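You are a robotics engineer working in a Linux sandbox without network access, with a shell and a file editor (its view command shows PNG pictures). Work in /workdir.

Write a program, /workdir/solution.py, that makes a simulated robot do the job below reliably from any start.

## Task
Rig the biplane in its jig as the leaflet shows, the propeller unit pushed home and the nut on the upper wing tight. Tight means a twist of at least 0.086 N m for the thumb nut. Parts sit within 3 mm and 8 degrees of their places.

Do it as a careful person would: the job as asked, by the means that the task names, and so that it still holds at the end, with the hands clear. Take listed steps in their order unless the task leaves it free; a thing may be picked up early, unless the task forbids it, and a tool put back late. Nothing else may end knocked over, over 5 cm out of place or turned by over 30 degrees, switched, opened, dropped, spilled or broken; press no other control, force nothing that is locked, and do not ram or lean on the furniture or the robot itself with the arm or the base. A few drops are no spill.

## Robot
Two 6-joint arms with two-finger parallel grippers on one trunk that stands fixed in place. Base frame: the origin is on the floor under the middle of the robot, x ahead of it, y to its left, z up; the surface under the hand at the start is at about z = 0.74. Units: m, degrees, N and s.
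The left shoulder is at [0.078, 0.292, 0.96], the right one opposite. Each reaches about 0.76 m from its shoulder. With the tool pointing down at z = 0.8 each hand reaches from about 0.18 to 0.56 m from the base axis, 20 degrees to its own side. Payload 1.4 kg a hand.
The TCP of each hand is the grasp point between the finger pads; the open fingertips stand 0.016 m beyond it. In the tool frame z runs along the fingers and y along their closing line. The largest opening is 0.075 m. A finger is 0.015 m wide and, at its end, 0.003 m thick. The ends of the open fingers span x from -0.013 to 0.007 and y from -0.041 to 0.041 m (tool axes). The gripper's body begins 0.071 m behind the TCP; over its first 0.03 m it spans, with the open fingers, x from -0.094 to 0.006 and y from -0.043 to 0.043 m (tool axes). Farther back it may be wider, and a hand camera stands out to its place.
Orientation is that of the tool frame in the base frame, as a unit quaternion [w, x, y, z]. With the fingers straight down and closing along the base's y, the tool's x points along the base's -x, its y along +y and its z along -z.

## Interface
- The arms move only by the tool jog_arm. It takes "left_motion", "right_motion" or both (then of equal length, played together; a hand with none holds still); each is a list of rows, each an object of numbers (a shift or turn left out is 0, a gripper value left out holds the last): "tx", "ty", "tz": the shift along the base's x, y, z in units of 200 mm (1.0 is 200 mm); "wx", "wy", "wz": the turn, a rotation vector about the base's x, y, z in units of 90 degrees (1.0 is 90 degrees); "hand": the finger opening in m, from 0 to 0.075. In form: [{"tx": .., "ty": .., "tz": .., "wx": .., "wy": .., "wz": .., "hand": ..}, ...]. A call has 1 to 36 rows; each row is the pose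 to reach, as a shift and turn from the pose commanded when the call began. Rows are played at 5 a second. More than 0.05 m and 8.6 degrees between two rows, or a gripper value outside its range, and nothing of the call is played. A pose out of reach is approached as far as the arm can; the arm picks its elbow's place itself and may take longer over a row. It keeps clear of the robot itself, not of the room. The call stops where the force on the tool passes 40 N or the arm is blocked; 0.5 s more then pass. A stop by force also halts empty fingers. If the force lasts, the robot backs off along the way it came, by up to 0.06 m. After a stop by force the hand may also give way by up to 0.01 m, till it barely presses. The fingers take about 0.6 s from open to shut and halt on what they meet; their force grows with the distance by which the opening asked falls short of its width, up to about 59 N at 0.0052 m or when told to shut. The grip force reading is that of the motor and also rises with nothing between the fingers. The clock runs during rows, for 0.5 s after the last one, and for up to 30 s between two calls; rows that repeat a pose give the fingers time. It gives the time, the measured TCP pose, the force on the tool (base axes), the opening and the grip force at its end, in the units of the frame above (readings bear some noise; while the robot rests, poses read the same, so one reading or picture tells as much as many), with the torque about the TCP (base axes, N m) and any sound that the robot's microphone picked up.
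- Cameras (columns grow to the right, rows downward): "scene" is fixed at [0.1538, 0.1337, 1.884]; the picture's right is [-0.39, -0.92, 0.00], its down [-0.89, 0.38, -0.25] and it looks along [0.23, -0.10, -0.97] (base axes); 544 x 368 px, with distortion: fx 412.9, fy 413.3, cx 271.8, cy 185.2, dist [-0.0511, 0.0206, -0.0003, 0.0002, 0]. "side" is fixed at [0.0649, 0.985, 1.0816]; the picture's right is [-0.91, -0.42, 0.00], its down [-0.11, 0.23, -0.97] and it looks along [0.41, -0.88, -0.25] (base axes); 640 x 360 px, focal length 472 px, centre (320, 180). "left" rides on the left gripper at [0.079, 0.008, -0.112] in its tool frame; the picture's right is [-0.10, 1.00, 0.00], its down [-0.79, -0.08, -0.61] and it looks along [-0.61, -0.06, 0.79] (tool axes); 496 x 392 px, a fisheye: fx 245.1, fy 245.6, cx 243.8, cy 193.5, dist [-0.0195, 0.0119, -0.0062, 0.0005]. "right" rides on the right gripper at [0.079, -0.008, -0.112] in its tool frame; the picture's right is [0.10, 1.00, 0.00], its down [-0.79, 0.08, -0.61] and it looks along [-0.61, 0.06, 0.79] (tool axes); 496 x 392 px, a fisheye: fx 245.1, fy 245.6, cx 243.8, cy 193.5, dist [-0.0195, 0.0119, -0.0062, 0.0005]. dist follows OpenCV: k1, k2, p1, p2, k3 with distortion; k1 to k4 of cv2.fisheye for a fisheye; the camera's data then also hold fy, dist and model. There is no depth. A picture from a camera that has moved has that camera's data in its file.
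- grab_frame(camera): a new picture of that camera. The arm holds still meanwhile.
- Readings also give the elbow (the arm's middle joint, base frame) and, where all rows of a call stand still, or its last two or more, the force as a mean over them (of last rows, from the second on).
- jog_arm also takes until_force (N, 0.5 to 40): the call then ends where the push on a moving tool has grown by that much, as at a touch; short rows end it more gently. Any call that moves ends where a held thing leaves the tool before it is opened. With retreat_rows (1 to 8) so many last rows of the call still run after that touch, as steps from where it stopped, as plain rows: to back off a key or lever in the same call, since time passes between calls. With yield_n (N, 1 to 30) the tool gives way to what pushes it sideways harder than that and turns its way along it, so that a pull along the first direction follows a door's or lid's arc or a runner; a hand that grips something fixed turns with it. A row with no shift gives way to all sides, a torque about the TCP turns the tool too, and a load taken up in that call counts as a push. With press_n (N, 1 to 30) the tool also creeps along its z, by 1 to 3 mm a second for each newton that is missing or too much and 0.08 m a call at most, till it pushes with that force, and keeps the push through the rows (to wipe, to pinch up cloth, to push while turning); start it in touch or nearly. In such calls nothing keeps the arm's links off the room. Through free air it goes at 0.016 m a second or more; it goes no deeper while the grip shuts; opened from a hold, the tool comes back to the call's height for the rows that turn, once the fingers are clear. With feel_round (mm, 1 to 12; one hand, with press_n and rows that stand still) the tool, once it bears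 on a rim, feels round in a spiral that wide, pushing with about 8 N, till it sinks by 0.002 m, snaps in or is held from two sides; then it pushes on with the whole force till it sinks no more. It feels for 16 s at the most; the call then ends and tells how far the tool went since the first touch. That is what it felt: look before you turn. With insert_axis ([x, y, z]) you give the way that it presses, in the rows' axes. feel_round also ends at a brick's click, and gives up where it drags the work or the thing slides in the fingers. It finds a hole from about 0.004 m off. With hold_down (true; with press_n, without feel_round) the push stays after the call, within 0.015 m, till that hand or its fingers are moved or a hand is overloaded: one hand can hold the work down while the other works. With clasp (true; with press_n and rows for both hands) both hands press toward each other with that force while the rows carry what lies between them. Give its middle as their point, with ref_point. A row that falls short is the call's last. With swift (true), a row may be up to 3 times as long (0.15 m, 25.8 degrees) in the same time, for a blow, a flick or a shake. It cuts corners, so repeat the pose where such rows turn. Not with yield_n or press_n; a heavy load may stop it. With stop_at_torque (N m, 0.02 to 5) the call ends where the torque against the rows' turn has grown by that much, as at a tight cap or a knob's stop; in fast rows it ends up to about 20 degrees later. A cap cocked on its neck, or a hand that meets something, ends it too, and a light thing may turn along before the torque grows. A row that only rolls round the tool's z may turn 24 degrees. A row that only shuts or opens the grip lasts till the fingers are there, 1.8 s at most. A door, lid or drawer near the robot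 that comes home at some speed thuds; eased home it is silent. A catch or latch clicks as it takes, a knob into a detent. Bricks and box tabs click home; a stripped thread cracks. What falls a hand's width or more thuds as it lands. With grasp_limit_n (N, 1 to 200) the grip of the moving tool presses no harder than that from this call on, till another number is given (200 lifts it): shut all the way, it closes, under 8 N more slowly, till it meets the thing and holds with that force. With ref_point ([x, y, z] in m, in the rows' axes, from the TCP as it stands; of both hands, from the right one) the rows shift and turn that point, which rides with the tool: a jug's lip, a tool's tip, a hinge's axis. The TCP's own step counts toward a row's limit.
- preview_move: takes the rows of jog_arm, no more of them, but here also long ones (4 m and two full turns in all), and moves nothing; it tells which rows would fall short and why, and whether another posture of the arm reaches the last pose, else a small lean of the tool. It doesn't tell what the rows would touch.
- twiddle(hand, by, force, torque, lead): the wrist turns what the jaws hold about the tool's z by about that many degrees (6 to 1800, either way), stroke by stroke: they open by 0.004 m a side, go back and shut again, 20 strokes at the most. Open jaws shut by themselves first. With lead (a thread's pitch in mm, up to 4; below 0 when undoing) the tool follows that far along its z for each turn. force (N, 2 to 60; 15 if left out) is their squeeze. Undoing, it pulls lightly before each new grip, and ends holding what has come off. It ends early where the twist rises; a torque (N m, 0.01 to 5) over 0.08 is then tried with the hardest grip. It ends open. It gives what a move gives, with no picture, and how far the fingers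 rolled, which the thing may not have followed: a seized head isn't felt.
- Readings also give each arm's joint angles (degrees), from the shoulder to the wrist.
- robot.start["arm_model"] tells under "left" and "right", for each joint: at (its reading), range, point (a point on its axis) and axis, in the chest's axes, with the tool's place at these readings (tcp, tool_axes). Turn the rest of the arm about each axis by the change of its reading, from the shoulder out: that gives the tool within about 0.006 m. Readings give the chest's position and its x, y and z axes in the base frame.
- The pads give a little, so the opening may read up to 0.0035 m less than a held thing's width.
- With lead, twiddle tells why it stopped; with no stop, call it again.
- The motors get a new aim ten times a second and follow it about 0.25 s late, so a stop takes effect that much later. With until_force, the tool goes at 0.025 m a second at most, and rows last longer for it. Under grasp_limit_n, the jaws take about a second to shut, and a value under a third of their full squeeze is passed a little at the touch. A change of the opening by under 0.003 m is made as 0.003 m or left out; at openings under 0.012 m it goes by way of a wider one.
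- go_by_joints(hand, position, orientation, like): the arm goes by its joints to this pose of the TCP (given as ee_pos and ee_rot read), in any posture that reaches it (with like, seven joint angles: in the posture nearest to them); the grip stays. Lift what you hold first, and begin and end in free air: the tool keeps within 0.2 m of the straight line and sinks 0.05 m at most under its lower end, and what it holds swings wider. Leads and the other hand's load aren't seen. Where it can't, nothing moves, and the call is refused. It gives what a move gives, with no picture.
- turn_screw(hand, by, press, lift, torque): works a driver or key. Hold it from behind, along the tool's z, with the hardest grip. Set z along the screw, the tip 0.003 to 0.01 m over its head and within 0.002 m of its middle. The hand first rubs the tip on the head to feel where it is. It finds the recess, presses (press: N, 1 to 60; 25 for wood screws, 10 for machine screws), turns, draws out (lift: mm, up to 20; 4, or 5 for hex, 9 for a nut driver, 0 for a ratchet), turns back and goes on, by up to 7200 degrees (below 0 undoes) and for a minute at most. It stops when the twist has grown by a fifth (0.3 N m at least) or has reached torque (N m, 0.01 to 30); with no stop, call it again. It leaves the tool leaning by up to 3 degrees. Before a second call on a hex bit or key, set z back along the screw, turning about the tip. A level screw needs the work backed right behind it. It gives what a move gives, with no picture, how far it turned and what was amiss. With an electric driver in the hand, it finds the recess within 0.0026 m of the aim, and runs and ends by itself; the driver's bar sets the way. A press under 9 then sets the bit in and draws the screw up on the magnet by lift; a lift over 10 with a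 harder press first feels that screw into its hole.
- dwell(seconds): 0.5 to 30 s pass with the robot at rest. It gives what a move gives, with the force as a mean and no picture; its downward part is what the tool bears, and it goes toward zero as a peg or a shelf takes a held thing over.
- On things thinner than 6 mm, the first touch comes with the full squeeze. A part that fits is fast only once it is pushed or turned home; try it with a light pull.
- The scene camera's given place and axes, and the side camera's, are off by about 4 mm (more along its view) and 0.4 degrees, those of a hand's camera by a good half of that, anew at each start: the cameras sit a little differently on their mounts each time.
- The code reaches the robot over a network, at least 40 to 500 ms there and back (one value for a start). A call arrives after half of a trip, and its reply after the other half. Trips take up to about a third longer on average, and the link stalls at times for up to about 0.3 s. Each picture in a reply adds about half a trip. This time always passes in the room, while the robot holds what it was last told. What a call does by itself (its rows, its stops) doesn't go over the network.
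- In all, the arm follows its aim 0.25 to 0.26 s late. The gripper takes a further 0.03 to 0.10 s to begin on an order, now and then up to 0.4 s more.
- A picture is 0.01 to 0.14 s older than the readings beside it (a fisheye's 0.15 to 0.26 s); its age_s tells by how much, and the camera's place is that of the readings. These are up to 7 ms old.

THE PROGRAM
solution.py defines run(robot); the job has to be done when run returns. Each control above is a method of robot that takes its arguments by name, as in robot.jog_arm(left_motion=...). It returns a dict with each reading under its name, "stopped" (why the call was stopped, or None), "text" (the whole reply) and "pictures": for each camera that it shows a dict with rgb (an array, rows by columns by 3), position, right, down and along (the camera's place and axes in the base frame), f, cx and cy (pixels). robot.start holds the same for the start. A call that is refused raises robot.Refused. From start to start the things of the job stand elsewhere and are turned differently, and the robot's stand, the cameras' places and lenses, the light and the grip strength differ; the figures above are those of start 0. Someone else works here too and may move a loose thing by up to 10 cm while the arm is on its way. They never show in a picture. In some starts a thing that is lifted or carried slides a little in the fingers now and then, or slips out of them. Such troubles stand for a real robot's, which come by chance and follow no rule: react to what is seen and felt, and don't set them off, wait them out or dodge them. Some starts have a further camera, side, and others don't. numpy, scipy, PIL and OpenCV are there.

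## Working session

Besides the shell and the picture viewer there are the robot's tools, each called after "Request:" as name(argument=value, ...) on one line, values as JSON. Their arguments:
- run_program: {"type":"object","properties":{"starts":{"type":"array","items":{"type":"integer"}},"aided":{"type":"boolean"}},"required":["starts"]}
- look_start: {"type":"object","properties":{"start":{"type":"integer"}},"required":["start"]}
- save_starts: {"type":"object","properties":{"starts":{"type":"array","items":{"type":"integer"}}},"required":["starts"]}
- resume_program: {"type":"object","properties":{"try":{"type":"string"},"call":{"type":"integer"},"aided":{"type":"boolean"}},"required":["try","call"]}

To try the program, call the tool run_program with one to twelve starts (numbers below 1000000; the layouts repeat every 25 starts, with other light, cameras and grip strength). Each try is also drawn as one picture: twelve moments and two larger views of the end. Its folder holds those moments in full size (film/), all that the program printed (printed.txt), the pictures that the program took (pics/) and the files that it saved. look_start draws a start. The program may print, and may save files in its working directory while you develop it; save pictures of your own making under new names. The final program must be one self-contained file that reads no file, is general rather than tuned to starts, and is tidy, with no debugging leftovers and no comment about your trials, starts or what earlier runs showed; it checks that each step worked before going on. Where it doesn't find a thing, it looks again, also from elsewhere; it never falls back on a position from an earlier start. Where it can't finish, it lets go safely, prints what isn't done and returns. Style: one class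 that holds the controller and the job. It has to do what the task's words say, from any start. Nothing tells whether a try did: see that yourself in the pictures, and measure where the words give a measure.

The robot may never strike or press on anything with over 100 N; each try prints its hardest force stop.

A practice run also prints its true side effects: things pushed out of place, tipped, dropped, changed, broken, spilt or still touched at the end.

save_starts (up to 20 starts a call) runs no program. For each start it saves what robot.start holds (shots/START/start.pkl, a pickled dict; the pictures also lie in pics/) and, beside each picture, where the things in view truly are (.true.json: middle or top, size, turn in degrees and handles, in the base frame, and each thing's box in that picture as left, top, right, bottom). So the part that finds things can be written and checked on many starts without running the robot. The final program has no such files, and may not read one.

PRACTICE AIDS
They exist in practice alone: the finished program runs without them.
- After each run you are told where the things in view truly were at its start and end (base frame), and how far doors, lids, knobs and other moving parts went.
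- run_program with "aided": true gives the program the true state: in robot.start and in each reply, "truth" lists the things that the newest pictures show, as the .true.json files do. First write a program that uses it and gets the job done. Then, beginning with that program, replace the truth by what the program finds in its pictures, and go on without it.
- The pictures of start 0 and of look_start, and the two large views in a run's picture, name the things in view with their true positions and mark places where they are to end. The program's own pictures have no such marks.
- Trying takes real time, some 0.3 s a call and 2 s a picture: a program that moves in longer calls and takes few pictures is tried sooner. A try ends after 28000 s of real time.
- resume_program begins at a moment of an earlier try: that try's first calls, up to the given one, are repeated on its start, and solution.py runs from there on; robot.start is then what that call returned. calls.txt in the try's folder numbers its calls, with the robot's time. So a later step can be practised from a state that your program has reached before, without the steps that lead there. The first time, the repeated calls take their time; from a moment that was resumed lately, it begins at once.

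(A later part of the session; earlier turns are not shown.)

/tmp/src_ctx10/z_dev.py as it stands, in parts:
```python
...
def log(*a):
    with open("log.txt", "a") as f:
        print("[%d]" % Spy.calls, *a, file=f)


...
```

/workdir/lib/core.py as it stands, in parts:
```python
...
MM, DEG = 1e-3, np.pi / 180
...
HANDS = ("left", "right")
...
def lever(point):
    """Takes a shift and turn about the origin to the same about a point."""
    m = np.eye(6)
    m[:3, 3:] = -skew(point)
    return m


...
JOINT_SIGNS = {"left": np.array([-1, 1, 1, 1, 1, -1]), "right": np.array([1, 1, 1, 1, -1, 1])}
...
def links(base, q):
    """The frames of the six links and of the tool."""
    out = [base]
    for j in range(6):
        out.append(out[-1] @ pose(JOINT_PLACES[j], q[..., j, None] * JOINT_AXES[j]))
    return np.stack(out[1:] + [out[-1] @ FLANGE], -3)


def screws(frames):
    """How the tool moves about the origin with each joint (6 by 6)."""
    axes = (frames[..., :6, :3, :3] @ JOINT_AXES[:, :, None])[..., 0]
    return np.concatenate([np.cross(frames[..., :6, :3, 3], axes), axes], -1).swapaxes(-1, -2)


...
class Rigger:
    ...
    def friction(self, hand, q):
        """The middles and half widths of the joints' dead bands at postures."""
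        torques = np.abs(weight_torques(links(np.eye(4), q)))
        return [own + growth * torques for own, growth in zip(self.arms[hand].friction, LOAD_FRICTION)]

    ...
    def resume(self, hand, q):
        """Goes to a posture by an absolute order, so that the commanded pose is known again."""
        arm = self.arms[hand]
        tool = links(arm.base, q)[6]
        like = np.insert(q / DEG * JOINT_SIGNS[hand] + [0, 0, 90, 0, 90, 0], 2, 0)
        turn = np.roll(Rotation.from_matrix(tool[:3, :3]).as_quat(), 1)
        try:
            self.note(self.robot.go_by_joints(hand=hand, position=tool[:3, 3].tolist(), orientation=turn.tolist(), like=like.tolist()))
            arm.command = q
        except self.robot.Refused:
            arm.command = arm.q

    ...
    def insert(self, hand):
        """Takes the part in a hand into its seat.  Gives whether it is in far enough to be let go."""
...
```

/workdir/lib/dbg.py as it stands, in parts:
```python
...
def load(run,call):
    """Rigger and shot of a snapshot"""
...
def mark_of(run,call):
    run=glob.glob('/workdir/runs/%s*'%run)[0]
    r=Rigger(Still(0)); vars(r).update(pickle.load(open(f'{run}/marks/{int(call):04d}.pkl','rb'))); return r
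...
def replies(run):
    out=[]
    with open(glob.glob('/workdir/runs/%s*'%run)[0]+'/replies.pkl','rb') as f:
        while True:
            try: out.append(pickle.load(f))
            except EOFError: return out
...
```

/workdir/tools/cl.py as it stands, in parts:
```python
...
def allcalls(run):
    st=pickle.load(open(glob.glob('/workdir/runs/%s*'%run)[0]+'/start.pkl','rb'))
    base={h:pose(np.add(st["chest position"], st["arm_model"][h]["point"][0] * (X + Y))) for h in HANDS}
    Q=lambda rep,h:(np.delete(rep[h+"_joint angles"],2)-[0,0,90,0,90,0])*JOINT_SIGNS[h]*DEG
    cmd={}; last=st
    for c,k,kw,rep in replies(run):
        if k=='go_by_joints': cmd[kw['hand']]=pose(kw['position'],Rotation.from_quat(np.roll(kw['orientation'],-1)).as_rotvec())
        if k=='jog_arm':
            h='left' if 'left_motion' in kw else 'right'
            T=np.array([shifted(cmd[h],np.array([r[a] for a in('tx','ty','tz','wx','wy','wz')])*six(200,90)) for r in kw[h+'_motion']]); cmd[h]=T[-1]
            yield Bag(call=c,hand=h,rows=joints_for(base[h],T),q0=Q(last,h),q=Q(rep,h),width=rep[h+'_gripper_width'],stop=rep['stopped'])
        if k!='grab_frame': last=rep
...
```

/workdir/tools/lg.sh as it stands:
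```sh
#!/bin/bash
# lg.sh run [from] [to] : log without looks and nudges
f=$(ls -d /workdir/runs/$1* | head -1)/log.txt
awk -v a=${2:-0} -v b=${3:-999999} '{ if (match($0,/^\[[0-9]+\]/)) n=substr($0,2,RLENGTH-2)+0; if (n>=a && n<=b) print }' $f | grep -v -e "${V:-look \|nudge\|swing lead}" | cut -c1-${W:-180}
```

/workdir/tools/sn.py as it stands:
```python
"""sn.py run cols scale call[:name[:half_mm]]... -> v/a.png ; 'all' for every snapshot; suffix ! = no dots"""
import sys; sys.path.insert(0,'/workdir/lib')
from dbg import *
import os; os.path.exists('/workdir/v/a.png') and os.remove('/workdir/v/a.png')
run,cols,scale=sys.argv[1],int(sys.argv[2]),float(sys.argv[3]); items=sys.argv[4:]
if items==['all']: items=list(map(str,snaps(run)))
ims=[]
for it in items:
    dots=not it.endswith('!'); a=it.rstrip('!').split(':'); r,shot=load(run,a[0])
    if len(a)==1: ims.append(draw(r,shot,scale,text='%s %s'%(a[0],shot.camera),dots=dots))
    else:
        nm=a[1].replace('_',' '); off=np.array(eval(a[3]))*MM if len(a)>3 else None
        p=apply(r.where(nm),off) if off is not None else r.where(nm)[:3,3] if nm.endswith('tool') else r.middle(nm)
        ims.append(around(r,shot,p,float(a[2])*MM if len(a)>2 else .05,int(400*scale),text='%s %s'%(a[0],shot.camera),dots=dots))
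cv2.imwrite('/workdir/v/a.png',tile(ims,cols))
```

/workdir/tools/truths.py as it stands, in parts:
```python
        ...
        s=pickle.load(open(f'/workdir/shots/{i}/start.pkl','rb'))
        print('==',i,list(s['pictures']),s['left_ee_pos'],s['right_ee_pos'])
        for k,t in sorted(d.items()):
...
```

```bash
cd /workdir; cat tools/ins.py | head -30; python3 tools/ins.py 042 fin | cut -c1-230; python3 tools/ins.py 042 tailplane | cut -c1-230
```

```text
"""ins.py runprefix [part] : one line for each insertion"""
import sys,re,glob
for d in sorted(glob.glob('/workdir/runs/%s*'%sys.argv[1])):
    L=open(d+'/log.txt').read().split('\n'); cur=None; plan={}; guard=''
    for l in L:
        m=re.match(r'\[(\d+)\] *(.*)',l)
        if not m: continue
        c,t=int(m[1]),m[2]
        if t.startswith('plan ') and 'lean' in t: p=re.match(r'plan (.*) (left|right) .*lean (\d+) (\d+)',t); plan[p[1]]=p[2][0]+p[4]
        if t.startswith('guarding'): guard='G'
        if t.startswith('MARK ready'): cur=re.match(r'MARK ready (.*) clock',t)[1]; c0=c; o=[]; n=0; g=guard; guard=''
        if not cur: continue
        h=re.search(r'gaps \[(.*?)\].*doubt (.*)',t)
        if h:
            v=list(map(float,h[1].split())); k=0 if cur=='propeller' else 2; z=sum(v[k::3])/len(v[k::3])*(-1 if k==0 else 1)
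            if t.startswith('miss'): n+=1; dd=float(h[2])
            elif t.split()[0] in('swung','shaken','lowered') or t.startswith('confirm '+cur):
                if n: o.append('%dm(%.1f)'%(n,dd)); n=0
                o.append(dict(swung='w',shaken='S',lowered='l',confirm='=')[t.split()[0]]+'%.1f'%z)
        if t.startswith(('MARK fitted','TROUBLE')):
            if n: o.append('%dm(%.1f)'%(n,dd))
            if len(sys.argv)<3 or any(a in cur for a in sys.argv[2:]): print('%-11s'%cur,d[-3:],c0,plan.get(cur,''),g,' '.join(o),'' if 'fitted' in t else '!!'+t[8:40])
            cur=None
fin         103 301 r59  8m(0.5) w16.0 S7.5 l9.7 l11.9 l12.6 l12.4 !!the fin didn't go in
fin         103 369 r59 G 9m(0.5) w7.4 l-0.7 =-0.7 
fin         104 344 r18 G 7m(0.6) w9.5 l-1.4 =-0.6 
fin         105 293 r49 G 2m(0.9) w8.8 l-1.6 S-0.9 l-0.5 =-1.2 
fin         107 524 r21 G 8m(0.5) w10.5 S-0.5 =-0.6 
fin         111 274 r29 G 5m(0.7) w13.0 S6.3 l-0.7 =-0.3 
fin         114 283 r38 G 4m(0.9) w9.7 l-0.5 =-0.4 
fin         122 477 r32 G 5m(0.6) w9.4 l0.6 =-0.0 
fin         123 309 r27 G 7m(0.5) w8.4 l-0.0 =-1.0 
fin         124 317 r59  7m(0.5) w9.4 l9.5 l9.6 l9.6 l9.3 !!the fin didn't go in
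fin         124 384 r59 G 8m(0.5) w6.3 l-0.7 =-0.9 
tailplane   103 225 l18 G 4m(0.3) w3.2 S3.6 3m(0.4) w2.1 S-1.4 =-0.9 
tailplane   104 219 l48 G 5m(0.4) w11.0 S4.8 3m(0.3) w2.3 S4.8 10m(0.3) w3.0 S0.2 =-0.7 
tailplane   105 216 l10 G 8m(0.4) w1.1 l1.1 S-2.0 l-1.0 =-0.5 
tailplane   107 282 l57 G 3m(0.6) w1.8 l2.1 S-0.1 l4.3 S2.2 l2.6 l2.4 !!the tailplane didn't go in
tailplane   107 464 r29 G 5m(0.4) w-0.4 =-0.6 
tailplane   111 217 l38 G 5m(0.3) w0.5 =-0.3 
tailplane   114 215 r46 G 7m(0.6) w0.7 =-0.4 
tailplane   116 219 r57 G 5m(4.0) !!the tailplane slipped out of the
tailplane   122 419 r49 G 4m(0.4) w2.1 S-0.8 =-0.3 
tailplane   122 789 l57  8m(0.7) w3.1 S4.7 8m(0.8) w2.4 S1.5 !!the tailplane didn't go in
tailplane   122 973 l49  6m(0.3) w2.5 S2.8 5m(0.4) w1.8 l-1.2 =-0.4 
tailplane   123 240 r32 G 7m(0.4) w1.4 l-0.6 =-0.6 
tailplane   124 240 l6 G 10m(0.3) w2.0 l-0.7 =-0.6 
```

```bash
cd /workdir; python3 tools/ins.py 042 strut propeller | cut -c1-200 | sort -s -k1,1; grep -h "^\[[0-9]*\] guard " runs/042*/log.txt | awk '{print $3}' | sort -n | tr '\n' ' '
```

```text
left strut  103 864 r68  27m(1.3) w9.4 S12.5 !!the left strut didn't go in
left strut  103 1078 r68  33m(1.4) w9.1 S12.8 30m(0.5) w7.2 l1.6 S1.7 l4.1 S0.0 l-0.9 l1.1 =0.1 
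left strut  104 616 r8  10m(0.9) w10.2 S1.1 l-0.1 =-0.3 
left strut  107 717 r5  10m(0.8) w7.9 l6.1 l5.9 l5.6 l4.3 =-0.1 
left strut  114 540 r24  6m(1.4) w7.3 l0.1 =-0.2 
left strut  123 524 r15  6m(1.4) w9.0 l-0.1 =-0.1 
left strut  124 622 r69  8m(0.5) w7.2 l0.3 =0.3 
propeller   103 438 r21  4m(0.3) w13.3 S13.2 12m(0.3) w11.3 l4.9 S4.8 l5.0 S4.9 l5.0 S4.8 l5.3 =5.5 !!the propeller isn't home
propeller   103 606 l16  1m(0.6) !!the propeller didn't go in
propeller   103 712 l16  3m(0.4) w12.6 S5.2 l0.7 =1.3 
propeller   104 413 r24  6m(0.4) w11.2 l1.8 =2.8 
propeller   105 342 r20  5m(0.3) w11.5 l4.7 S4.9 l4.9 S5.0 l5.2 S5.1 l5.1 =6.4 !!the propeller isn't home
propeller   105 425 r24  1m(0.7) !!the propeller didn't go in
propeller   107 587 r22  3m(0.3) w13.1 S13.2 4m(0.3) w11.3 l2.7 =3.2 
propeller   111 334 r20  5m(0.3) w13.0 S13.3 3m(0.3) w13.8 S5.0 l3.2 =4.2 
propeller   114 334 r25  4m(0.4) w12.6 S4.7 l2.0 =4.0 
propeller   122 540 r25  2m(0.4) w10.8 l4.5 S4.6 l4.7 S4.6 l4.6 S4.5 l4.6 =5.3 !!the propeller isn't home
propeller   122 612 r25   !!the propeller didn't go in
propeller   123 370 r17  3m(0.4) w11.6 l3.9 S4.2 l4.2 S4.4 l4.5 S4.5 l4.4 =4.4 
propeller   124 453 r20  10m(0.5) w11.6 l2.7 =3.4 
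right strut 103 1352 r19 G 5m(0.9) w9.0 S2.0 l0.3 =0.2 
right strut 104 704 r0 G 4m(1.0) w8.9 l0.5 =0.4 
right strut 107 810 r9 G 13m(0.5) w10.7 S10.9 3m(0.5) w10.2 S10.4 4m(0.5) w9.9 S9.9 4m(0.5) w9.3 S4.2 l2.0 S0.2 l0.5 =-0.2 
right strut 114 605 r12 G 14m(0.8) w9.6 S2.4 8m(0.9) w10.0 S6.2 l0.5 =-0.5 
right strut 123 596 r5 G 3m(0.6) w9.3 S5.2 l-0.3 =-0.5 
right strut 124 700 r12 G 14m(0.6) w9.6 S5.3 l0.2 =-1.3 
0 0 0 0 0 0 0 0 1 1 1 1 82 174 184 197 294 355 612 716 783 791 814 887 893 930 932 959 974 1053 1090 1127 1182 1385 1474 
```

```bash
cd /workdir; python3 tools/ins.py 042 wing fuselage pylon nut | cut -c1-150 | sort -s -k1,1
```

```text
fuselage    102 406 r10  3m(0.3) w3.2 S0.4 =0.0 
fuselage    103 142 r29  6m(0.4) w0.2 =-0.0 
fuselage    103 676 r27  5m(0.5) w1.9 l0.2 =-0.0 
fuselage    104 146 r16  8m(0.3) w1.4 l-0.0 =-0.0 
fuselage    105 138 r18  9m(0.3) w2.6 l2.7 S0.0 l0.4 =0.0 
fuselage    106 131 r11  8m(0.3) w3.1 S-0.1 =-0.3 
fuselage    107 213 r2  8m(0.3) w1.5 l-0.2 =-0.3 
fuselage    107 394 r22  5m(0.3) w0.8 l0.1 =0.1 
fuselage    111 148 r4  8m(0.3) w3.3 S1.1 l0.2 =-0.1 
fuselage    114 135 r3  4m(0.4) w0.4 =-0.1 
fuselage    116 107 r7  5m(0.4) w3.3 S0.2 =0.2 
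fuselage    122 115 r1  15m(0.4) w6.4 S-0.0 =0.7 
fuselage    122 725 l12  5m(0.6) w2.7 l0.1 =0.0 
fuselage    122 916 l26  5m(0.4) w3.1 S0.5 =0.1 
fuselage    123 147 r13  6m(0.4) w3.3 S0.3 =-0.2 
fuselage    124 157 l30  4m(0.4) w2.7 l-0.1 =0.1 
lower wing  102 124 l10  53m(0.3) w6.5 S2.7 l1.1 S3.0 l2.1 S3.9 l0.4 =0.8 
lower wing  103 91 l9  3m(0.3) w5.6 l1.4 S0.4 l0.4 =0.5 
lower wing  103 1033 l2  8m(0.4) w2.8 l0.5 =0.6 
lower wing  104 88 l6  7m(0.3) w5.8 l-0.1 =0.0 
lower wing  105 78 l23  5m(0.3) w6.1 S2.3 l0.6 =0.4 
lower wing  106 83 l9  4m(0.3) w3.7 l0.5 =0.0 
lower wing  107 146 r17  7m(0.2) w3.9 l0.4 =0.2 
lower wing  111 88 l15  6m(0.3) w1.6 l0.5 =0.1 
lower wing  114 76 l20  6m(0.3) w5.6 l0.2 =0.1 
lower wing  116 57 l20  3m(0.4) w6.2 S-0.2 =0.1 
lower wing  122 58 l11  6m(0.3) w4.9 l0.2 =0.1 
lower wing  123 78 l7  11m(0.3) w5.7 l0.5 =0.0 
lower wing  124 90 l1  7m(0.4) w4.7 l4.0 S0.7 l0.5 =0.4 
nut         103 1486 l3  5m(0.5) w1.4 l-0.4 =-0.3 
nut         104 824 l10  15m(0.4) w-0.3 =-0.4 
nut         107 1032 r77  9m(0.5) w2.4 S2.3 7m(0.5) w2.3 S1.0 l1.1 S1.1 l1.0 S0.8 l0.8 =-0.5 
nut         114 780 r82  7m(0.6) w0.1 =0.2 
nut         123 712 r2  28m(0.7) w0.6 =-0.4 
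nut         124 834 r32  5m(0.4) w-0.4 =-0.5 
pylon       103 809 l2  5m(0.5) w30.6 l-0.1 =-0.4 
pylon       104 559 r48  6m(0.3) w32.0 l0.0 =-0.0 
pylon       107 668 r18  4m(0.3) w31.7 l0.6 =0.1 
pylon       111 438 r37  22m(0.9) w32.0 l-2.6 S-14.1 l-6.3 l-5.5 l-8.7 !!the pylon didn't go in
pylon       114 421 r38  27m(0.3) w32.8 l0.1 =0.0 
pylon       123 449 r39  9m(0.3) w29.9 l1.1 S0.4 l0.3 =0.1 
pylon       124 565 l16  6m(0.3) w31.7 l0.4 =0.1 
upper wing  103 1416 l2  10m(0.4) w9.7 l0.2 =0.2 
upper wing  104 760 l3  6m(0.5) w3.8 l0.1 =-0.1 
upper wing  107 974 l20  5m(0.5) w8.7 l0.3 =0.2 
upper wing  114 730 l10  5m(0.5) w8.8 l0.7 =0.5 
upper wing  123 655 l18  5m(0.4) w5.1 l-0.0 =0.1 
upper wing  124 789 l3  3m(0.5) w10.4 l0.3 =0.2 
```

```bash
cd /workdir; V='look|refit' W=170 tools/lg.sh 042_start102 120 215 | head -70
```

```text
[120] look left q 0.74 jig 97/0.72 UW 17/0.81 LW 144/0.59 pyl 16/0.35
[124] look right q 0.56 jig 141/0.50 tai 3/0.52 UW 20/0.70 LW 109/0.38
[124] MARK ready lower wing clock 352.6 cpu 54 14:39:10
[125] look left q 0.74 jig 97/0.72 UW 17/0.79 LW 144/0.62 pyl 15/0.37
[126] look right q 0.57 jig 143/0.53 tai 4/0.54 UW 19/0.68 LW 107/0.38
[126]     miss 2.00 gaps [ 1.5  -1.19 23.32  2.71 -1.21 22.2 ] rot [-0.59 -0.23 -0.63] doubt 0.54
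[127]   swing lead 2.22 [ 0.07  0.39 -0.01 -0.04 -0.11  0.1 ] sunk 3.43
[128]   swing lead 2.52 [ 0.07  1.51 -0.81  0.05 -0.12 -0.01] sunk 9.54
[130] look left q 0.76 jig 87/0.75 UW 18/0.79 LW 146/0.63 pyl 15/0.38
[131] look right q 0.59 jig 113/0.56 UW 18/0.56 LW 114/0.43
[131]     miss 1.00 gaps [ 1.52 -1.25 14.06  2.79 -1.26 13.41] rot [-0.34  0.27 -0.66] doubt 0.36
[132]       nudge [ 0.    0.    0.    0.23 -0.15 -0.61] got [ 0.06 -0.1   0.02  0.41 -0.31 -0.5 ]
[133] look left q 0.75 jig 88/0.74 UW 18/0.78 LW 144/0.65 pyl 15/0.38
[134] look right q 0.58 jig 112/0.52 UW 16/0.66 LW 113/0.42
[134]     miss 0.76 gaps [ 0.62 -0.88 14.23  1.04 -0.88 13.61] rot [-0.32  0.71 -0.22] doubt 0.32
[135]       nudge [ 0.    0.    0.    0.    0.   -0.45] got [ 0.01  0.05 -0.44 -0.02  0.02 -0.46]
[136] look left q 0.76 jig 89/0.75 UW 16/0.77 LW 142/0.61 pyl 16/0.40
[137] look right q 0.57 jig 121/0.52 UW 18/0.65 LW 104/0.37
[137]     miss 1.31 gaps [ 3.29 -2.17 16.72  2.78 -2.18 15.62] rot [-0.57  0.45  0.26] doubt 0.38
[138]   swing lead 2.23 [-0.02  1.04 -0.59  0.09  0.06  0.04] sunk 6.70
[140] look left q 0.77 jig 91/0.77 UW 16/0.76 LW 143/0.64 pyl 16/0.36
[141] look right q 0.59 jig 121/0.55 UW 17/0.64 LW 108/0.41
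[141]     miss 4.80 gaps [ 5.6  -3.66 13.97  5.06 -3.67 12.72] rot [-0.65  0.32  0.28] doubt 0.31
[145] look left q 0.76 jig 95/0.75 UW 16/0.78 LW 143/0.61 pyl 15/0.39
[146] look right q 0.57 jig 129/0.51 UW 19/0.69 LW 105/0.41
[146]     miss 2.19 gaps [ 3.58 -2.89 18.37  4.73 -2.9  17.5 ] rot [-0.45  0.37 -0.6 ] doubt 0.31
[147]   swing lead 2.24 [ 0.04  0.57 -0.08  0.04  0.01  0.09] sunk 4.89
[149] look left q 0.77 jig 96/0.77 UW 15/0.72 LW 146/0.62 pyl 16/0.39
[150] look right q 0.58 jig 131/0.52 UW 18/0.70 LW 101/0.37
[150]     miss 4.55 gaps [ 5.49 -4.1  18.25  6.78 -4.11 17.03] rot [-0.64  0.19 -0.68] doubt 0.38
[151]   swing lead 2.24 [-0.02  0.56 -0.05  0.   -0.01  0.  ] sunk 4.90
[153] look left q 0.78 jig 91/0.78 UW 15/0.76 LW 144/0.62 pyl 16/0.38
[154] look right q 0.60 jig 118/0.53 UW 18/0.69 LW 109/0.42
[154]     miss 5.29 gaps [ 5.25 -3.77 14.06  6.56 -3.79 13.23] rot [-0.43  0.42 -0.69] doubt 0.30
[156] look left q 0.76 jig 92/0.76 UW 17/0.75 LW 143/0.62 pyl 15/0.38
[157] look right q 0.59 jig 125/0.54 UW 18/0.70 LW 103/0.43
[157]     miss 1.26 gaps [ 3.3  -1.84 18.42  3.9  -1.84 18.65] rot [ 0.12  1.13 -0.31] doubt 0.29
[158]   swing lead 2.24 [ 0.01  1.46 -1.62  0.22  0.02  0.01] sunk 5.39
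[160] look left q 0.78 jig 103/0.78 UW 10/0.76 LW 147/0.62 pyl 16/0.38
[161] look right q 0.59 jig 141/0.53 UW 20/0.72 LW 94/0.38
[161]     miss 9.33 gaps [10.47 -7.02 20.8  11.1  -7.03 19.54] rot [-0.66  0.16 -0.33] doubt 0.38
[162]   swing lead 2.26 [ 0.01  0.48 -0.51 -0.01  0.03  0.  ] sunk 1.91
[163]   swing lead 2.56 [ 0.01  1.59 -1.49  0.11  0.01  0.01] sunk 7.25
[167] look left q 0.80 jig 105/0.79 UW 6/0.83 LW 147/0.60 pyl 17/0.37
[168] look right q 0.58 jig 142/0.52 UW 20/0.71 LW 88/0.35
[168]     miss 16.46 gaps [ 15.92 -10.63  18.82  16.49 -10.65  16.71] rot [-1.1  -0.36 -0.29] doubt 0.40
[169]   swing lead 2.27 [-0.02  1.32 -1.36  0.15 -0.03 -0.01] sunk 5.47
[171] look left q 0.80 jig 106/0.80 UW 4/0.83 LW 147/0.62 pyl 17/0.36
[172] look right q 0.59 jig 131/0.52 UW 19/0.72 LW 95/0.33
[172]     miss 20.28 gaps [ 18.01 -12.02  14.06  18.53 -12.05  11.96] rot [-1.1  -0.4  -0.27] doubt 0.41
[174] look left q 0.80 jig 95/0.81 UW 10/0.79 LW 146/0.60 pyl 16/0.42
[175] refit lower wing 0.31 -> 0.40 [-1.71  0.99 -0.08 -0.49  0.51 -0.94]
[175] look right q 0.59 jig 112/0.53 UW 17/0.64 LW 107/0.40 pyl 3/0.33
[175]     miss 10.88 gaps [ 7.55 -6.87 10.29 10.13 -6.93  7.85] rot [-1.25  1.8  -1.36] doubt 0.89
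[177] look left q 0.79 jig 79/0.79 UW 14/0.75 LW 144/0.58 pyl 17/0.39
[178] refit lower wing 0.27 -> 0.43 [ 1.68 -0.59  0.18 -0.25 -0.66  1.07]
[178] look right q 0.62 jig 103/0.57 UW 16/0.68 LW 107/0.43 pyl 4/0.27
[178]     miss 7.90 gaps [ 6.51 -5.39  9.82  5.93 -5.4   8.15] rot [-0.88  2.54  0.28] doubt 0.87
[180] look left q 0.79 jig 81/0.79 UW 16/0.75 LW 144/0.63 pyl 17/0.39
[181] look right q 0.61 jig 101/0.55 UW 15/0.71 LW 114/0.44 pyl 4/0.26
[181]     miss 5.12 gaps [ 3.87 -3.29  9.09  4.51 -3.3   8.17] rot [-0.47  2.77 -0.34] doubt 0.37
[183] look left q 0.80 jig 67/0.80 UW 22/0.79 LW 143/0.60 pyl 16/0.33
[184] look right q 0.62 jig 88/0.56 UW 14/0.71 LW 128/0.45 pyl 4/0.50
[184]     miss 3.89 gaps [2.14 3.42 8.23 1.46 3.42 8.44] rot [0.11 0.42 0.35] doubt 0.33
[186] look left q 0.79 jig 70/0.78 UW 22/0.80 LW 145/0.62 pyl 15/0.39
[187] look right q 0.63 jig 86/0.57 UW 14/0.70 LW 130/0.45 pyl 4/0.35
[187]     miss 2.19 gaps [0.28 2.07 8.41 0.05 2.07 8.49] rot [0.04 0.38 0.12] doubt 0.30
[189] look left q 0.78 jig 74/0.77 UW 20/0.80 LW 144/0.62 pyl 16/0.35
[190] look right q 0.63 jig 93/0.58 UW 14/0.70 LW 123/0.44 pyl 4/0.21
[190]     miss 1.63 gaps [ 1.37  1.05 10.16  1.17  1.05  9.83] rot [-0.17  0.13  0.1 ] doubt 0.29
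```

```bash
cd /workdir; cat > /tmp/fr2.py <<'E'
import sys,glob,pickle,re; sys.path.insert(0,'/workdir/lib')
from dbg import *
np.set_printoptions(precision=2,suppress=True,linewidth=200)
for d in sorted(glob.glob('runs/042*')):
    ms=sorted(glob.glob(d+'/marks/*.pkl'))
    m=mark_of(d[5:],int(ms[1][-8:-4])) if 0 else pickle.load(open(ms[1],'rb'))
    e=pickle.load(open(ms[-1],'rb'))
    sl={}
    L=open(d+'/log.txt').read()
    v=np.array([list(map(float,x.split())) for x in re.findall(r'swing lead \S+ \[(.*?)\]',L)])
    print(d[-3:],ms[1][-8:-4],*[np.r_[a['arms'][h].friction[0,1:3],a['arms'][h].friction[1,1:3]]/DEG for a in (m,e) for h in HANDS],'j3 slip',np.percentile(v[:,2],[5,50,95]))
E
python3 /tmp/fr2.py 2>&1 | tail -14; cat lib/dbg.py | head -50
```

```text
102 0124 [-0.13  0.09  0.51  0.6 ] [0.45 0.19 0.97 0.95] [-0.19  0.03  0.55  0.65] [0.04 0.01 0.71 0.75] j3 slip [-1.53 -0.12  0.12]
103 0091 [ 0.07 -0.09  0.61  0.64] [ 0.1  -0.07  0.7   0.81] [ 0.15 -0.    0.61  0.65] [ 0.26 -0.49  0.7   0.88] j3 slip [-0.2   0.02  0.61]
104 0088 [ 0.03 -0.08  0.7   0.72] [ 0.09 -0.07  0.58  0.77] [-0.19  0.18  0.65  0.36] [-0.11 -0.02  0.48  0.63] j3 slip [-0.55 -0.01  0.2 ]
105 0078 [-0.   -0.    0.58  0.8 ] [0.06 0.01 0.54 0.69] [ 0.03 -0.2   0.45  0.81] [ 0.09 -0.22  0.5   0.65] j3 slip [0.   0.06 0.29]
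106 0083 [-0.03  0.09  0.6   0.63] [0.02 0.02 0.49 0.74] [-0.08 -0.06  0.55  0.61] [ 0.04 -0.04  0.45  0.78] j3 slip [0.01 0.08 0.4 ]
107 0146 [-0.03 -0.07  0.62  0.71] [ 0.03 -0.24  0.85  0.71] [ 0.03 -0.1   0.61  1.1 ] [ 0.01 -0.1   0.73  0.69] j3 slip [-0.09  0.    0.17]
111 0088 [-0.08 -0.07  0.6   0.8 ] [0.04 0.05 0.83 0.81] [-0.25  0.09  0.54  0.76] [-0.04 -0.03  0.84  0.77] j3 slip [-0.08  0.11  0.58]
114 0076 [-0.03 -0.01  0.64  0.69] [ 0.1  -0.17  0.64  0.75] [ 0.07 -0.01  0.69  0.8 ] [0.16 0.01 0.62 0.78] j3 slip [-0.21  0.01  0.28]
116 0057 [ 0.   -0.13  0.72  0.76] [ 0.05 -0.06  0.63  0.66] [ 0.25 -0.5   0.47  0.43] [ 0.13 -0.1   0.63  0.75] j3 slip [-0.1   0.07  0.56]
122 0058 [0.01 0.01 0.53 0.69] [ 0.06 -0.03  0.59  0.63] [ 0.08 -0.05  0.5   0.86] [-0.29  0.39  0.5   0.32] j3 slip [-0.46  0.02  0.28]
123 0078 [ 0.05 -0.04  0.68  0.6 ] [ 0.01 -0.    0.55  0.69] [ 0.02 -0.12  0.57  0.65] [-0.22  0.15  0.65  0.73] j3 slip [-0.02  0.06  0.29]
124 0090 [ 0.08 -0.26  0.71  0.88] [-0.03  0.06  0.62  0.71] [ 0.03 -0.24  0.72  0.75] [-0.09  0.19  0.67  0.44] j3 slip [-0.88  0.01  0.3 ]
import sys,pickle,time,glob; sys.path.insert(0,'/workdir/lib'); sys.path.insert(0,'/workdir/tools')
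from core import *
np.set_printoptions(precision=2,suppress=True,linewidth=170)
def tile(ims,cols):
    H=max(i.shape[0] for i in ims); W=max(i.shape[1] for i in ims)
    ims=[cv2.copyMakeBorder(i,0,H-i.shape[0]+2,0,W-i.shape[1]+2,0) for i in ims]
    while len(ims)%cols: ims.append(np.zeros_like(ims[0]))
    return np.vstack([np.hstack(ims[r:r+cols]) for r in range(0,len(ims),cols)])
def draw(r,shot,scale=1.5,box=None,names=None,gamma=.8,text='',dots=True):
    im=shot.image[...,::-1]; x0,y0,x1,y1=box or (0,0,im.shape[1],im.shape[0])
    im=cv2.copyMakeBorder(im,400,400,400,400,0)[y0+400:y1+400,x0+400:x1+400]
    im=np.clip((np.maximum(im,0)/max(np.percentile(im,99.5),1))**gamma*255,0,255).astype(np.uint8); im=cv2.resize(im,None,fx=scale,fy=scale,interpolation=cv2.INTER_CUBIC)
    if dots:
        e=r.edges_of(shot.camera,names or r.present,max(1,5/scale))
        for u in (e.pixel-[x0,y0]+.5)*scale-.5:
            if 1<=u[0]<im.shape[1]-1 and 0<=u[1]<im.shape[0]-1: im[int(round(u[1])),int(round(u[0]))]=(255,255,0); im[int(round(u[1])),int(round(u[0]))-1]=(90,0,90)
    if shot.camera in HANDS: im=im[::-1,::-1].copy()
    cv2.putText(im,text,(3,14),0,0.5,(255,0,255),1); return im
def around(r,shot,point,half=.04,size=400,**kw):
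    P=apply(inverse(r.where(shot.camera)),point); u=np.clip(np.round(project(shot.lens,P)).astype(int),-100,650); h=int(np.clip(half/norm(P)*shot.lens.focal[0],8,240))
    return draw(r,shot,size/(2*h),(u[0]-h,u[1]-h,u[0]+h,u[1]+h),**kw)
class Still:
    def __init__(s,i): s.start=pickle.load(open(f'/workdir/shots/{i}/start.pkl','rb'))
    def grab_frame(s,camera): return s.start
def ypr(m):
    return Rotation.from_matrix(m[:3,:3]).as_euler('ZYX',degrees=True)

def load(run,call):
    """Rigger and shot of a snapshot"""
    run=glob.glob('/workdir/runs/%s*'%run)[0]
    if not hasattr(load,'r'): load.r=Rigger(Still(0))
    r=Rigger.__new__(Rigger); vars(r).update(vars(load.r))
    mem,shot=pickle.load(open(f'{run}/snaps/{int(call):04d}.pkl','rb')); vars(r).update(mem); r.covariance=r.covariance.astype(float); shot.image=shot.image.astype(np.float32)
    import os
    for n in filter(None,os.environ.get('RE','').replace('_',' ').split(',')):
        if n in r.present:
            for _ in range(2): r.loosen(n,six(1,1.5)); r.fit(shot,[n],0)
            if os.environ.get('SAY') and n in shot.seen: print(call,n,'%.0f %.2f'%(shot.seen[n].count,shot.seen[n].fit))
    return r,shot
def mark_of(run,call):
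    run=glob.glob('/workdir/runs/%s*'%run)[0]
    r=Rigger(Still(0)); vars(r).update(pickle.load(open(f'{run}/marks/{int(call):04d}.pkl','rb'))); return r
def snaps(run): return sorted(int(f[-8:-4]) for f in glob.glob('/workdir/runs/%s*/snaps/*.pkl'%run))
def replies(run):
    out=[]
    with open(glob.glob('/workdir/runs/%s*'%run)[0]+'/replies.pkl','rb') as f:
        while True:
            try: out.append(pickle.load(f))
            except EOFError: return out
def mmdeg(v): return np.r_[v[:3]/MM,v[3:]/DEG]
```

```bash
cd /workdir; cat > /tmp/r.py <<'E'
import sys; sys.path.insert(0,'/workdir/lib')
from dbg import *
for c,k,kw,rep in replies('042_start102'):
    if 126<=c<=176 and k!='grab_frame':
        print(c,len(kw.get('left_motion',[])),rep['left_joint angles'],rep['left_wrist_force'],rep['left_ee_pos'])
E
python3 /tmp/r.py; python3 tools/sn.py 042_start102 2 1.0 160 161
```

```text
127 4 [37.3, 60.6, 0.0, 50.6, 61.1, 80.2, -56.3] [-6.0, 4.8, 0.1] [0.4693, -0.0021, 0.8116]
128 4 [37.3, 61.7, 0.0, 49.8, 61.2, 80.2, -56.2] [-8.9, 5.7, 0.3] [0.4697, -0.0025, 0.8057]
129 1 [37.2, 61.7, 0.0, 49.7, 61.2, 80.2, -56.2] [-5.0, 2.6, -0.8] [0.4705, -0.0022, 0.8062]
132 2 [37.2, 61.6, 0.0, 49.7, 61.6, 79.9, -55.7] [-1.8, 1.1, -0.4] [0.4686, -0.0014, 0.8069]
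135 2 [37.2, 61.7, 0.0, 49.3, 61.6, 79.9, -55.3] [-1.9, 0.6, -1.2] [0.47, -0.0026, 0.8085]
138 4 [37.2, 62.7, 0.0, 48.7, 61.7, 80.0, -55.3] [-9.1, 5.7, 0.4] [0.4698, -0.0024, 0.8022]
139 1 [37.1, 62.7, 0.0, 48.0, 61.8, 79.9, -55.3] [-5.5, 3.0, -1.4] [0.472, -0.004, 0.8057]
142 5 [37.2, 62.7, 0.0, 47.4, 63.3, 79.9, -56.2] [-6.9, 4.8, -1.3] [0.4698, -0.0022, 0.8077]
144 0 [37.2, 62.7, 0.0, 46.8, 63.3, 79.9, -56.2] [-3.2, 2.0, 0.0] [0.4722, -0.0036, 0.8105]
147 4 [37.1, 63.3, 0.0, 46.7, 63.3, 79.9, -56.3] [-8.7, 5.5, 0.7] [0.4713, -0.0025, 0.806]
148 1 [37.1, 63.2, 0.0, 46.0, 63.4, 79.9, -56.3] [-4.4, 1.8, -0.4] [0.4745, -0.0047, 0.8099]
151 4 [37.1, 63.8, 0.0, 45.9, 63.3, 79.9, -56.3] [-8.4, 5.1, -0.7] [0.4733, -0.004, 0.8054]
152 1 [37.1, 63.8, 0.0, 45.7, 63.4, 79.9, -56.3] [-5.4, 3.4, -0.6] [0.4744, -0.0042, 0.8063]
155 6 [37.1, 63.8, 0.0, 44.3, 65.6, 79.9, -55.9] [-7.3, 5.0, -0.5] [0.471, -0.0026, 0.8117]
158 4 [37.1, 65.3, 0.0, 42.7, 65.8, 79.9, -55.9] [-9.6, 7.2, 0.1] [0.4733, -0.0042, 0.8064]
159 1 [37.1, 65.3, 0.0, 41.4, 65.8, 79.9, -55.9] [-7.5, 5.5, -0.3] [0.4784, -0.0075, 0.812]
162 4 [37.1, 65.8, 0.0, 40.9, 65.8, 79.9, -55.9] [-3.7, 2.3, 1.7] [0.4793, -0.008, 0.8101]
163 4 [37.1, 66.9, 0.0, 39.9, 65.9, 79.9, -55.9] [-6.2, 4.1, 0.5] [0.48, -0.0086, 0.8048]
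164 1 [37.0, 66.9, 0.0, 39.2, 66.0, 79.9, -55.9] [-7.4, 4.3, -0.9] [0.4825, -0.0104, 0.808]
166 0 [37.0, 67.0, 0.0, 38.8, 66.0, 79.9, -55.9] [-6.7, 5.0, -1.8] [0.484, -0.0107, 0.8094]
169 4 [37.0, 68.3, 0.0, 37.4, 66.1, 79.9, -55.9] [-10.2, 7.4, 0.3] [0.4852, -0.012, 0.8039]
170 1 [37.0, 68.2, 0.0, 37.4, 66.1, 79.9, -55.9] [-4.7, 3.6, -0.3] [0.4859, -0.0125, 0.8048]
173 9 [37.0, 67.7, 0.0, 39.3, 66.6, 79.3, -56.0] [-3.8, 2.2, 1.3] [0.4775, -0.0078, 0.8004]
176 7 [36.9, 67.4, 0.0, 39.8, 67.4, 79.2, -55.3] [0.5, -0.8, 1.9] [0.4729, -0.005, 0.8005]
```

View /workdir/v/a.png

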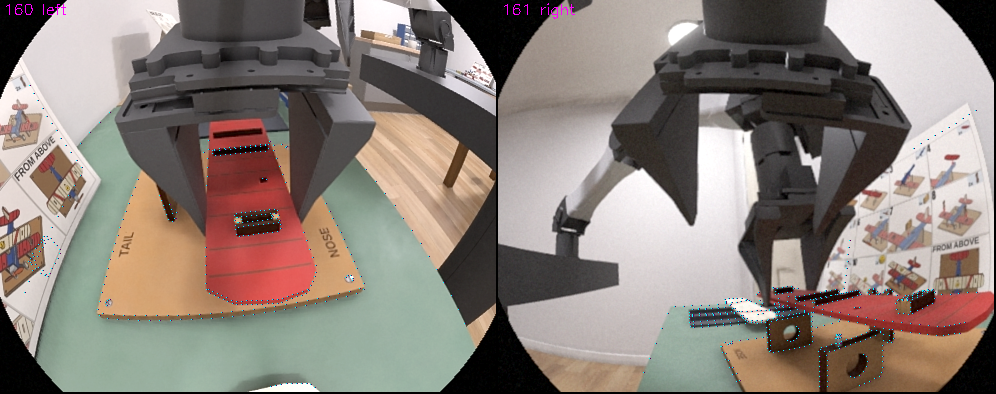

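```bash
cd /workdir; cat > /tmp/r.py <<'E'
import sys; sys.path.insert(0,'/workdir/lib')
from dbg import *
for d in sorted(glob.glob('runs/042*')):
    R=replies(d[5:]); out={h:[] for h in HANDS}; prev={}
    for c,k,kw,rep in R:
        if k=='grab_frame': continue
        for h in HANDS:
            q=(np.delete(rep[h+'_joint angles'],2)-[0,0,90,0,90,0])*JOINT_SIGNS[h]*DEG
            if len(kw.get(h+'_motion',[])) in(1,2) and h in prev:
                f=links(np.eye(4),q); J=lever(f[6,:3,3])@screws(f); tau=J.T@np.r_[rep[h+'_wrist_force'],rep[h+'_torque']]
                out[h].append((c,tau[1],tau[2],(q-prev[h])[2]/DEG,q[2]/DEG,len(kw[h+'_motion'])))
            prev[h]=q
    for h in HANDS:
        a=np.array(out[h]); 
        if len(a)<3: continue
        b=a[a[:,5]==1]
        print(d[-3:],h[0],len(a),'tau3',np.percentile(a[:,2],[10,50,90]),'relax dq3',np.percentile(b[:,3],[0,10,50,90,100]) if len(b) else '', [(c) for c,k,kw,rep in R if k=='go_by_joints' and kw['hand']==h][1:5])
E
python3 /tmp/r.py; grep -c REFUSED runs/042*/log.txt | tr '\n' ' '; grep "STOP\|REFUSED" runs/042_start102/log.txt | cut -c1-200
```

```text
102 l 51 tau3 [-0.59  1.06  2.4 ] relax dq3 [-2.8  -1.16 -0.35 -0.07  0.  ] []
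102 r 9 tau3 [-0.69  0.2   0.48] relax dq3 [0. 0. 0. 0. 0.] [76]
103 l 131 tau3 [-0.73  0.15  0.98] relax dq3 [-0.2  -0.19  0.    0.1   0.1 ] [861, 1074]
103 r 160 tau3 [-1.17  0.05  1.31] relax dq3 [-1.   -0.17  0.    0.1   0.4 ] []
104 l 54 tau3 [-0.99  0.18  2.  ] relax dq3 [-1.6 -1.2 -0.2 -0.1  0. ] []
104 r 152 tau3 [-0.62  0.15  1.08] relax dq3 [-0.1  0.   0.   0.1  0.2] []
105 l 23 tau3 [-0.65  0.08  0.87] relax dq3 [-0.1 -0.1  0.   0.   0. ] []
105 r 35 tau3 [-2.05 -0.02  1.07] relax dq3 [-0.1 -0.1  0.   0.   0. ] [499]
106 l 12 tau3 [-1.12 -0.36  0.25] relax dq3 [-0.1  -0.1  -0.1   0.06  0.1 ] []
106 r 18 tau3 [-0.81  0.38  1.59] relax dq3 [0. 0. 0. 0. 0.] [218]
107 l 20 tau3 [-0.35  0.53  1.78] relax dq3 [-0.6  -0.39 -0.2   0.1   0.1 ] []
107 r 219 tau3 [-0.83  0.02  0.98] relax dq3 [-0.8  -0.1   0.    0.05  0.4 ] []
111 l 19 tau3 [-0.62 -0.04  0.62] relax dq3 [-0.1  -0.01  0.    0.1   0.1 ] []
111 r 63 tau3 [-0.93 -0.05  1.34] relax dq3 [-0.2 -0.2 -0.1  0.   0. ] [56]
114 l 14 tau3 [-0.38  0.51  1.65] relax dq3 [-0.5  -0.38  0.1   0.16  0.2 ] []
114 r 162 tau3 [-0.81  0.02  1.19] relax dq3 [-0.2 -0.1  0.   0.1  0.3] []
116 l 15 tau3 [-1.48 -0.39  0.55] relax dq3 [0.   0.   0.   0.08 0.1 ] []
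116 r 15 tau3 [-0.27 -0.05  1.51] relax dq3 [-0.3  -0.25 -0.05  0.15  0.2 ] [237]
122 l 56 tau3 [-0.95  0.2   1.49] relax dq3 [-2.  -0.3  0.   0.2  0.3] [695, 1181, 1195, 1230]
122 r 54 tau3 [-1.19  0.04  1.42] relax dq3 [-0.8  -0.13  0.    0.03  0.1 ] [1068, 1076, 1101, 1109]
123 l 33 tau3 [-1.36  0.13  1.61] relax dq3 [-0.4  -0.3  -0.2  -0.05  0.  ] []
123 r 170 tau3 [-0.72  0.16  1.03] relax dq3 [-0.1 -0.1  0.   0.   0.1] []
124 l 110 tau3 [-1.14 -0.03  0.62] relax dq3 [-1.   -0.34  0.    0.14  0.4 ] [664]
124 r 71 tau3 [-1.04  0.58  2.07] relax dq3 [-1.5  -0.46 -0.1   0.08  1.3 ] []
runs/042_start102/log.txt:0 runs/042_start103/log.txt:0 runs/042_start104/log.txt:0 runs/042_start105/log.txt:0 runs/042_start106/log.txt:0 runs/042_start107/log.txt:0 runs/042_start111/log.txt:0 runs/042_start114/log.txt:0 runs/042_start116/log.txt:0 runs/042_start122/log.txt:0 runs/042_start123/log.txt:0 runs/042_start124/log.txt:0 [75] STOP jog_arm stopped in row 9 (right hand): the force on the tool passed its limit at 40 N (the readings are from after the stop); the commanded pose is now the measured one
```

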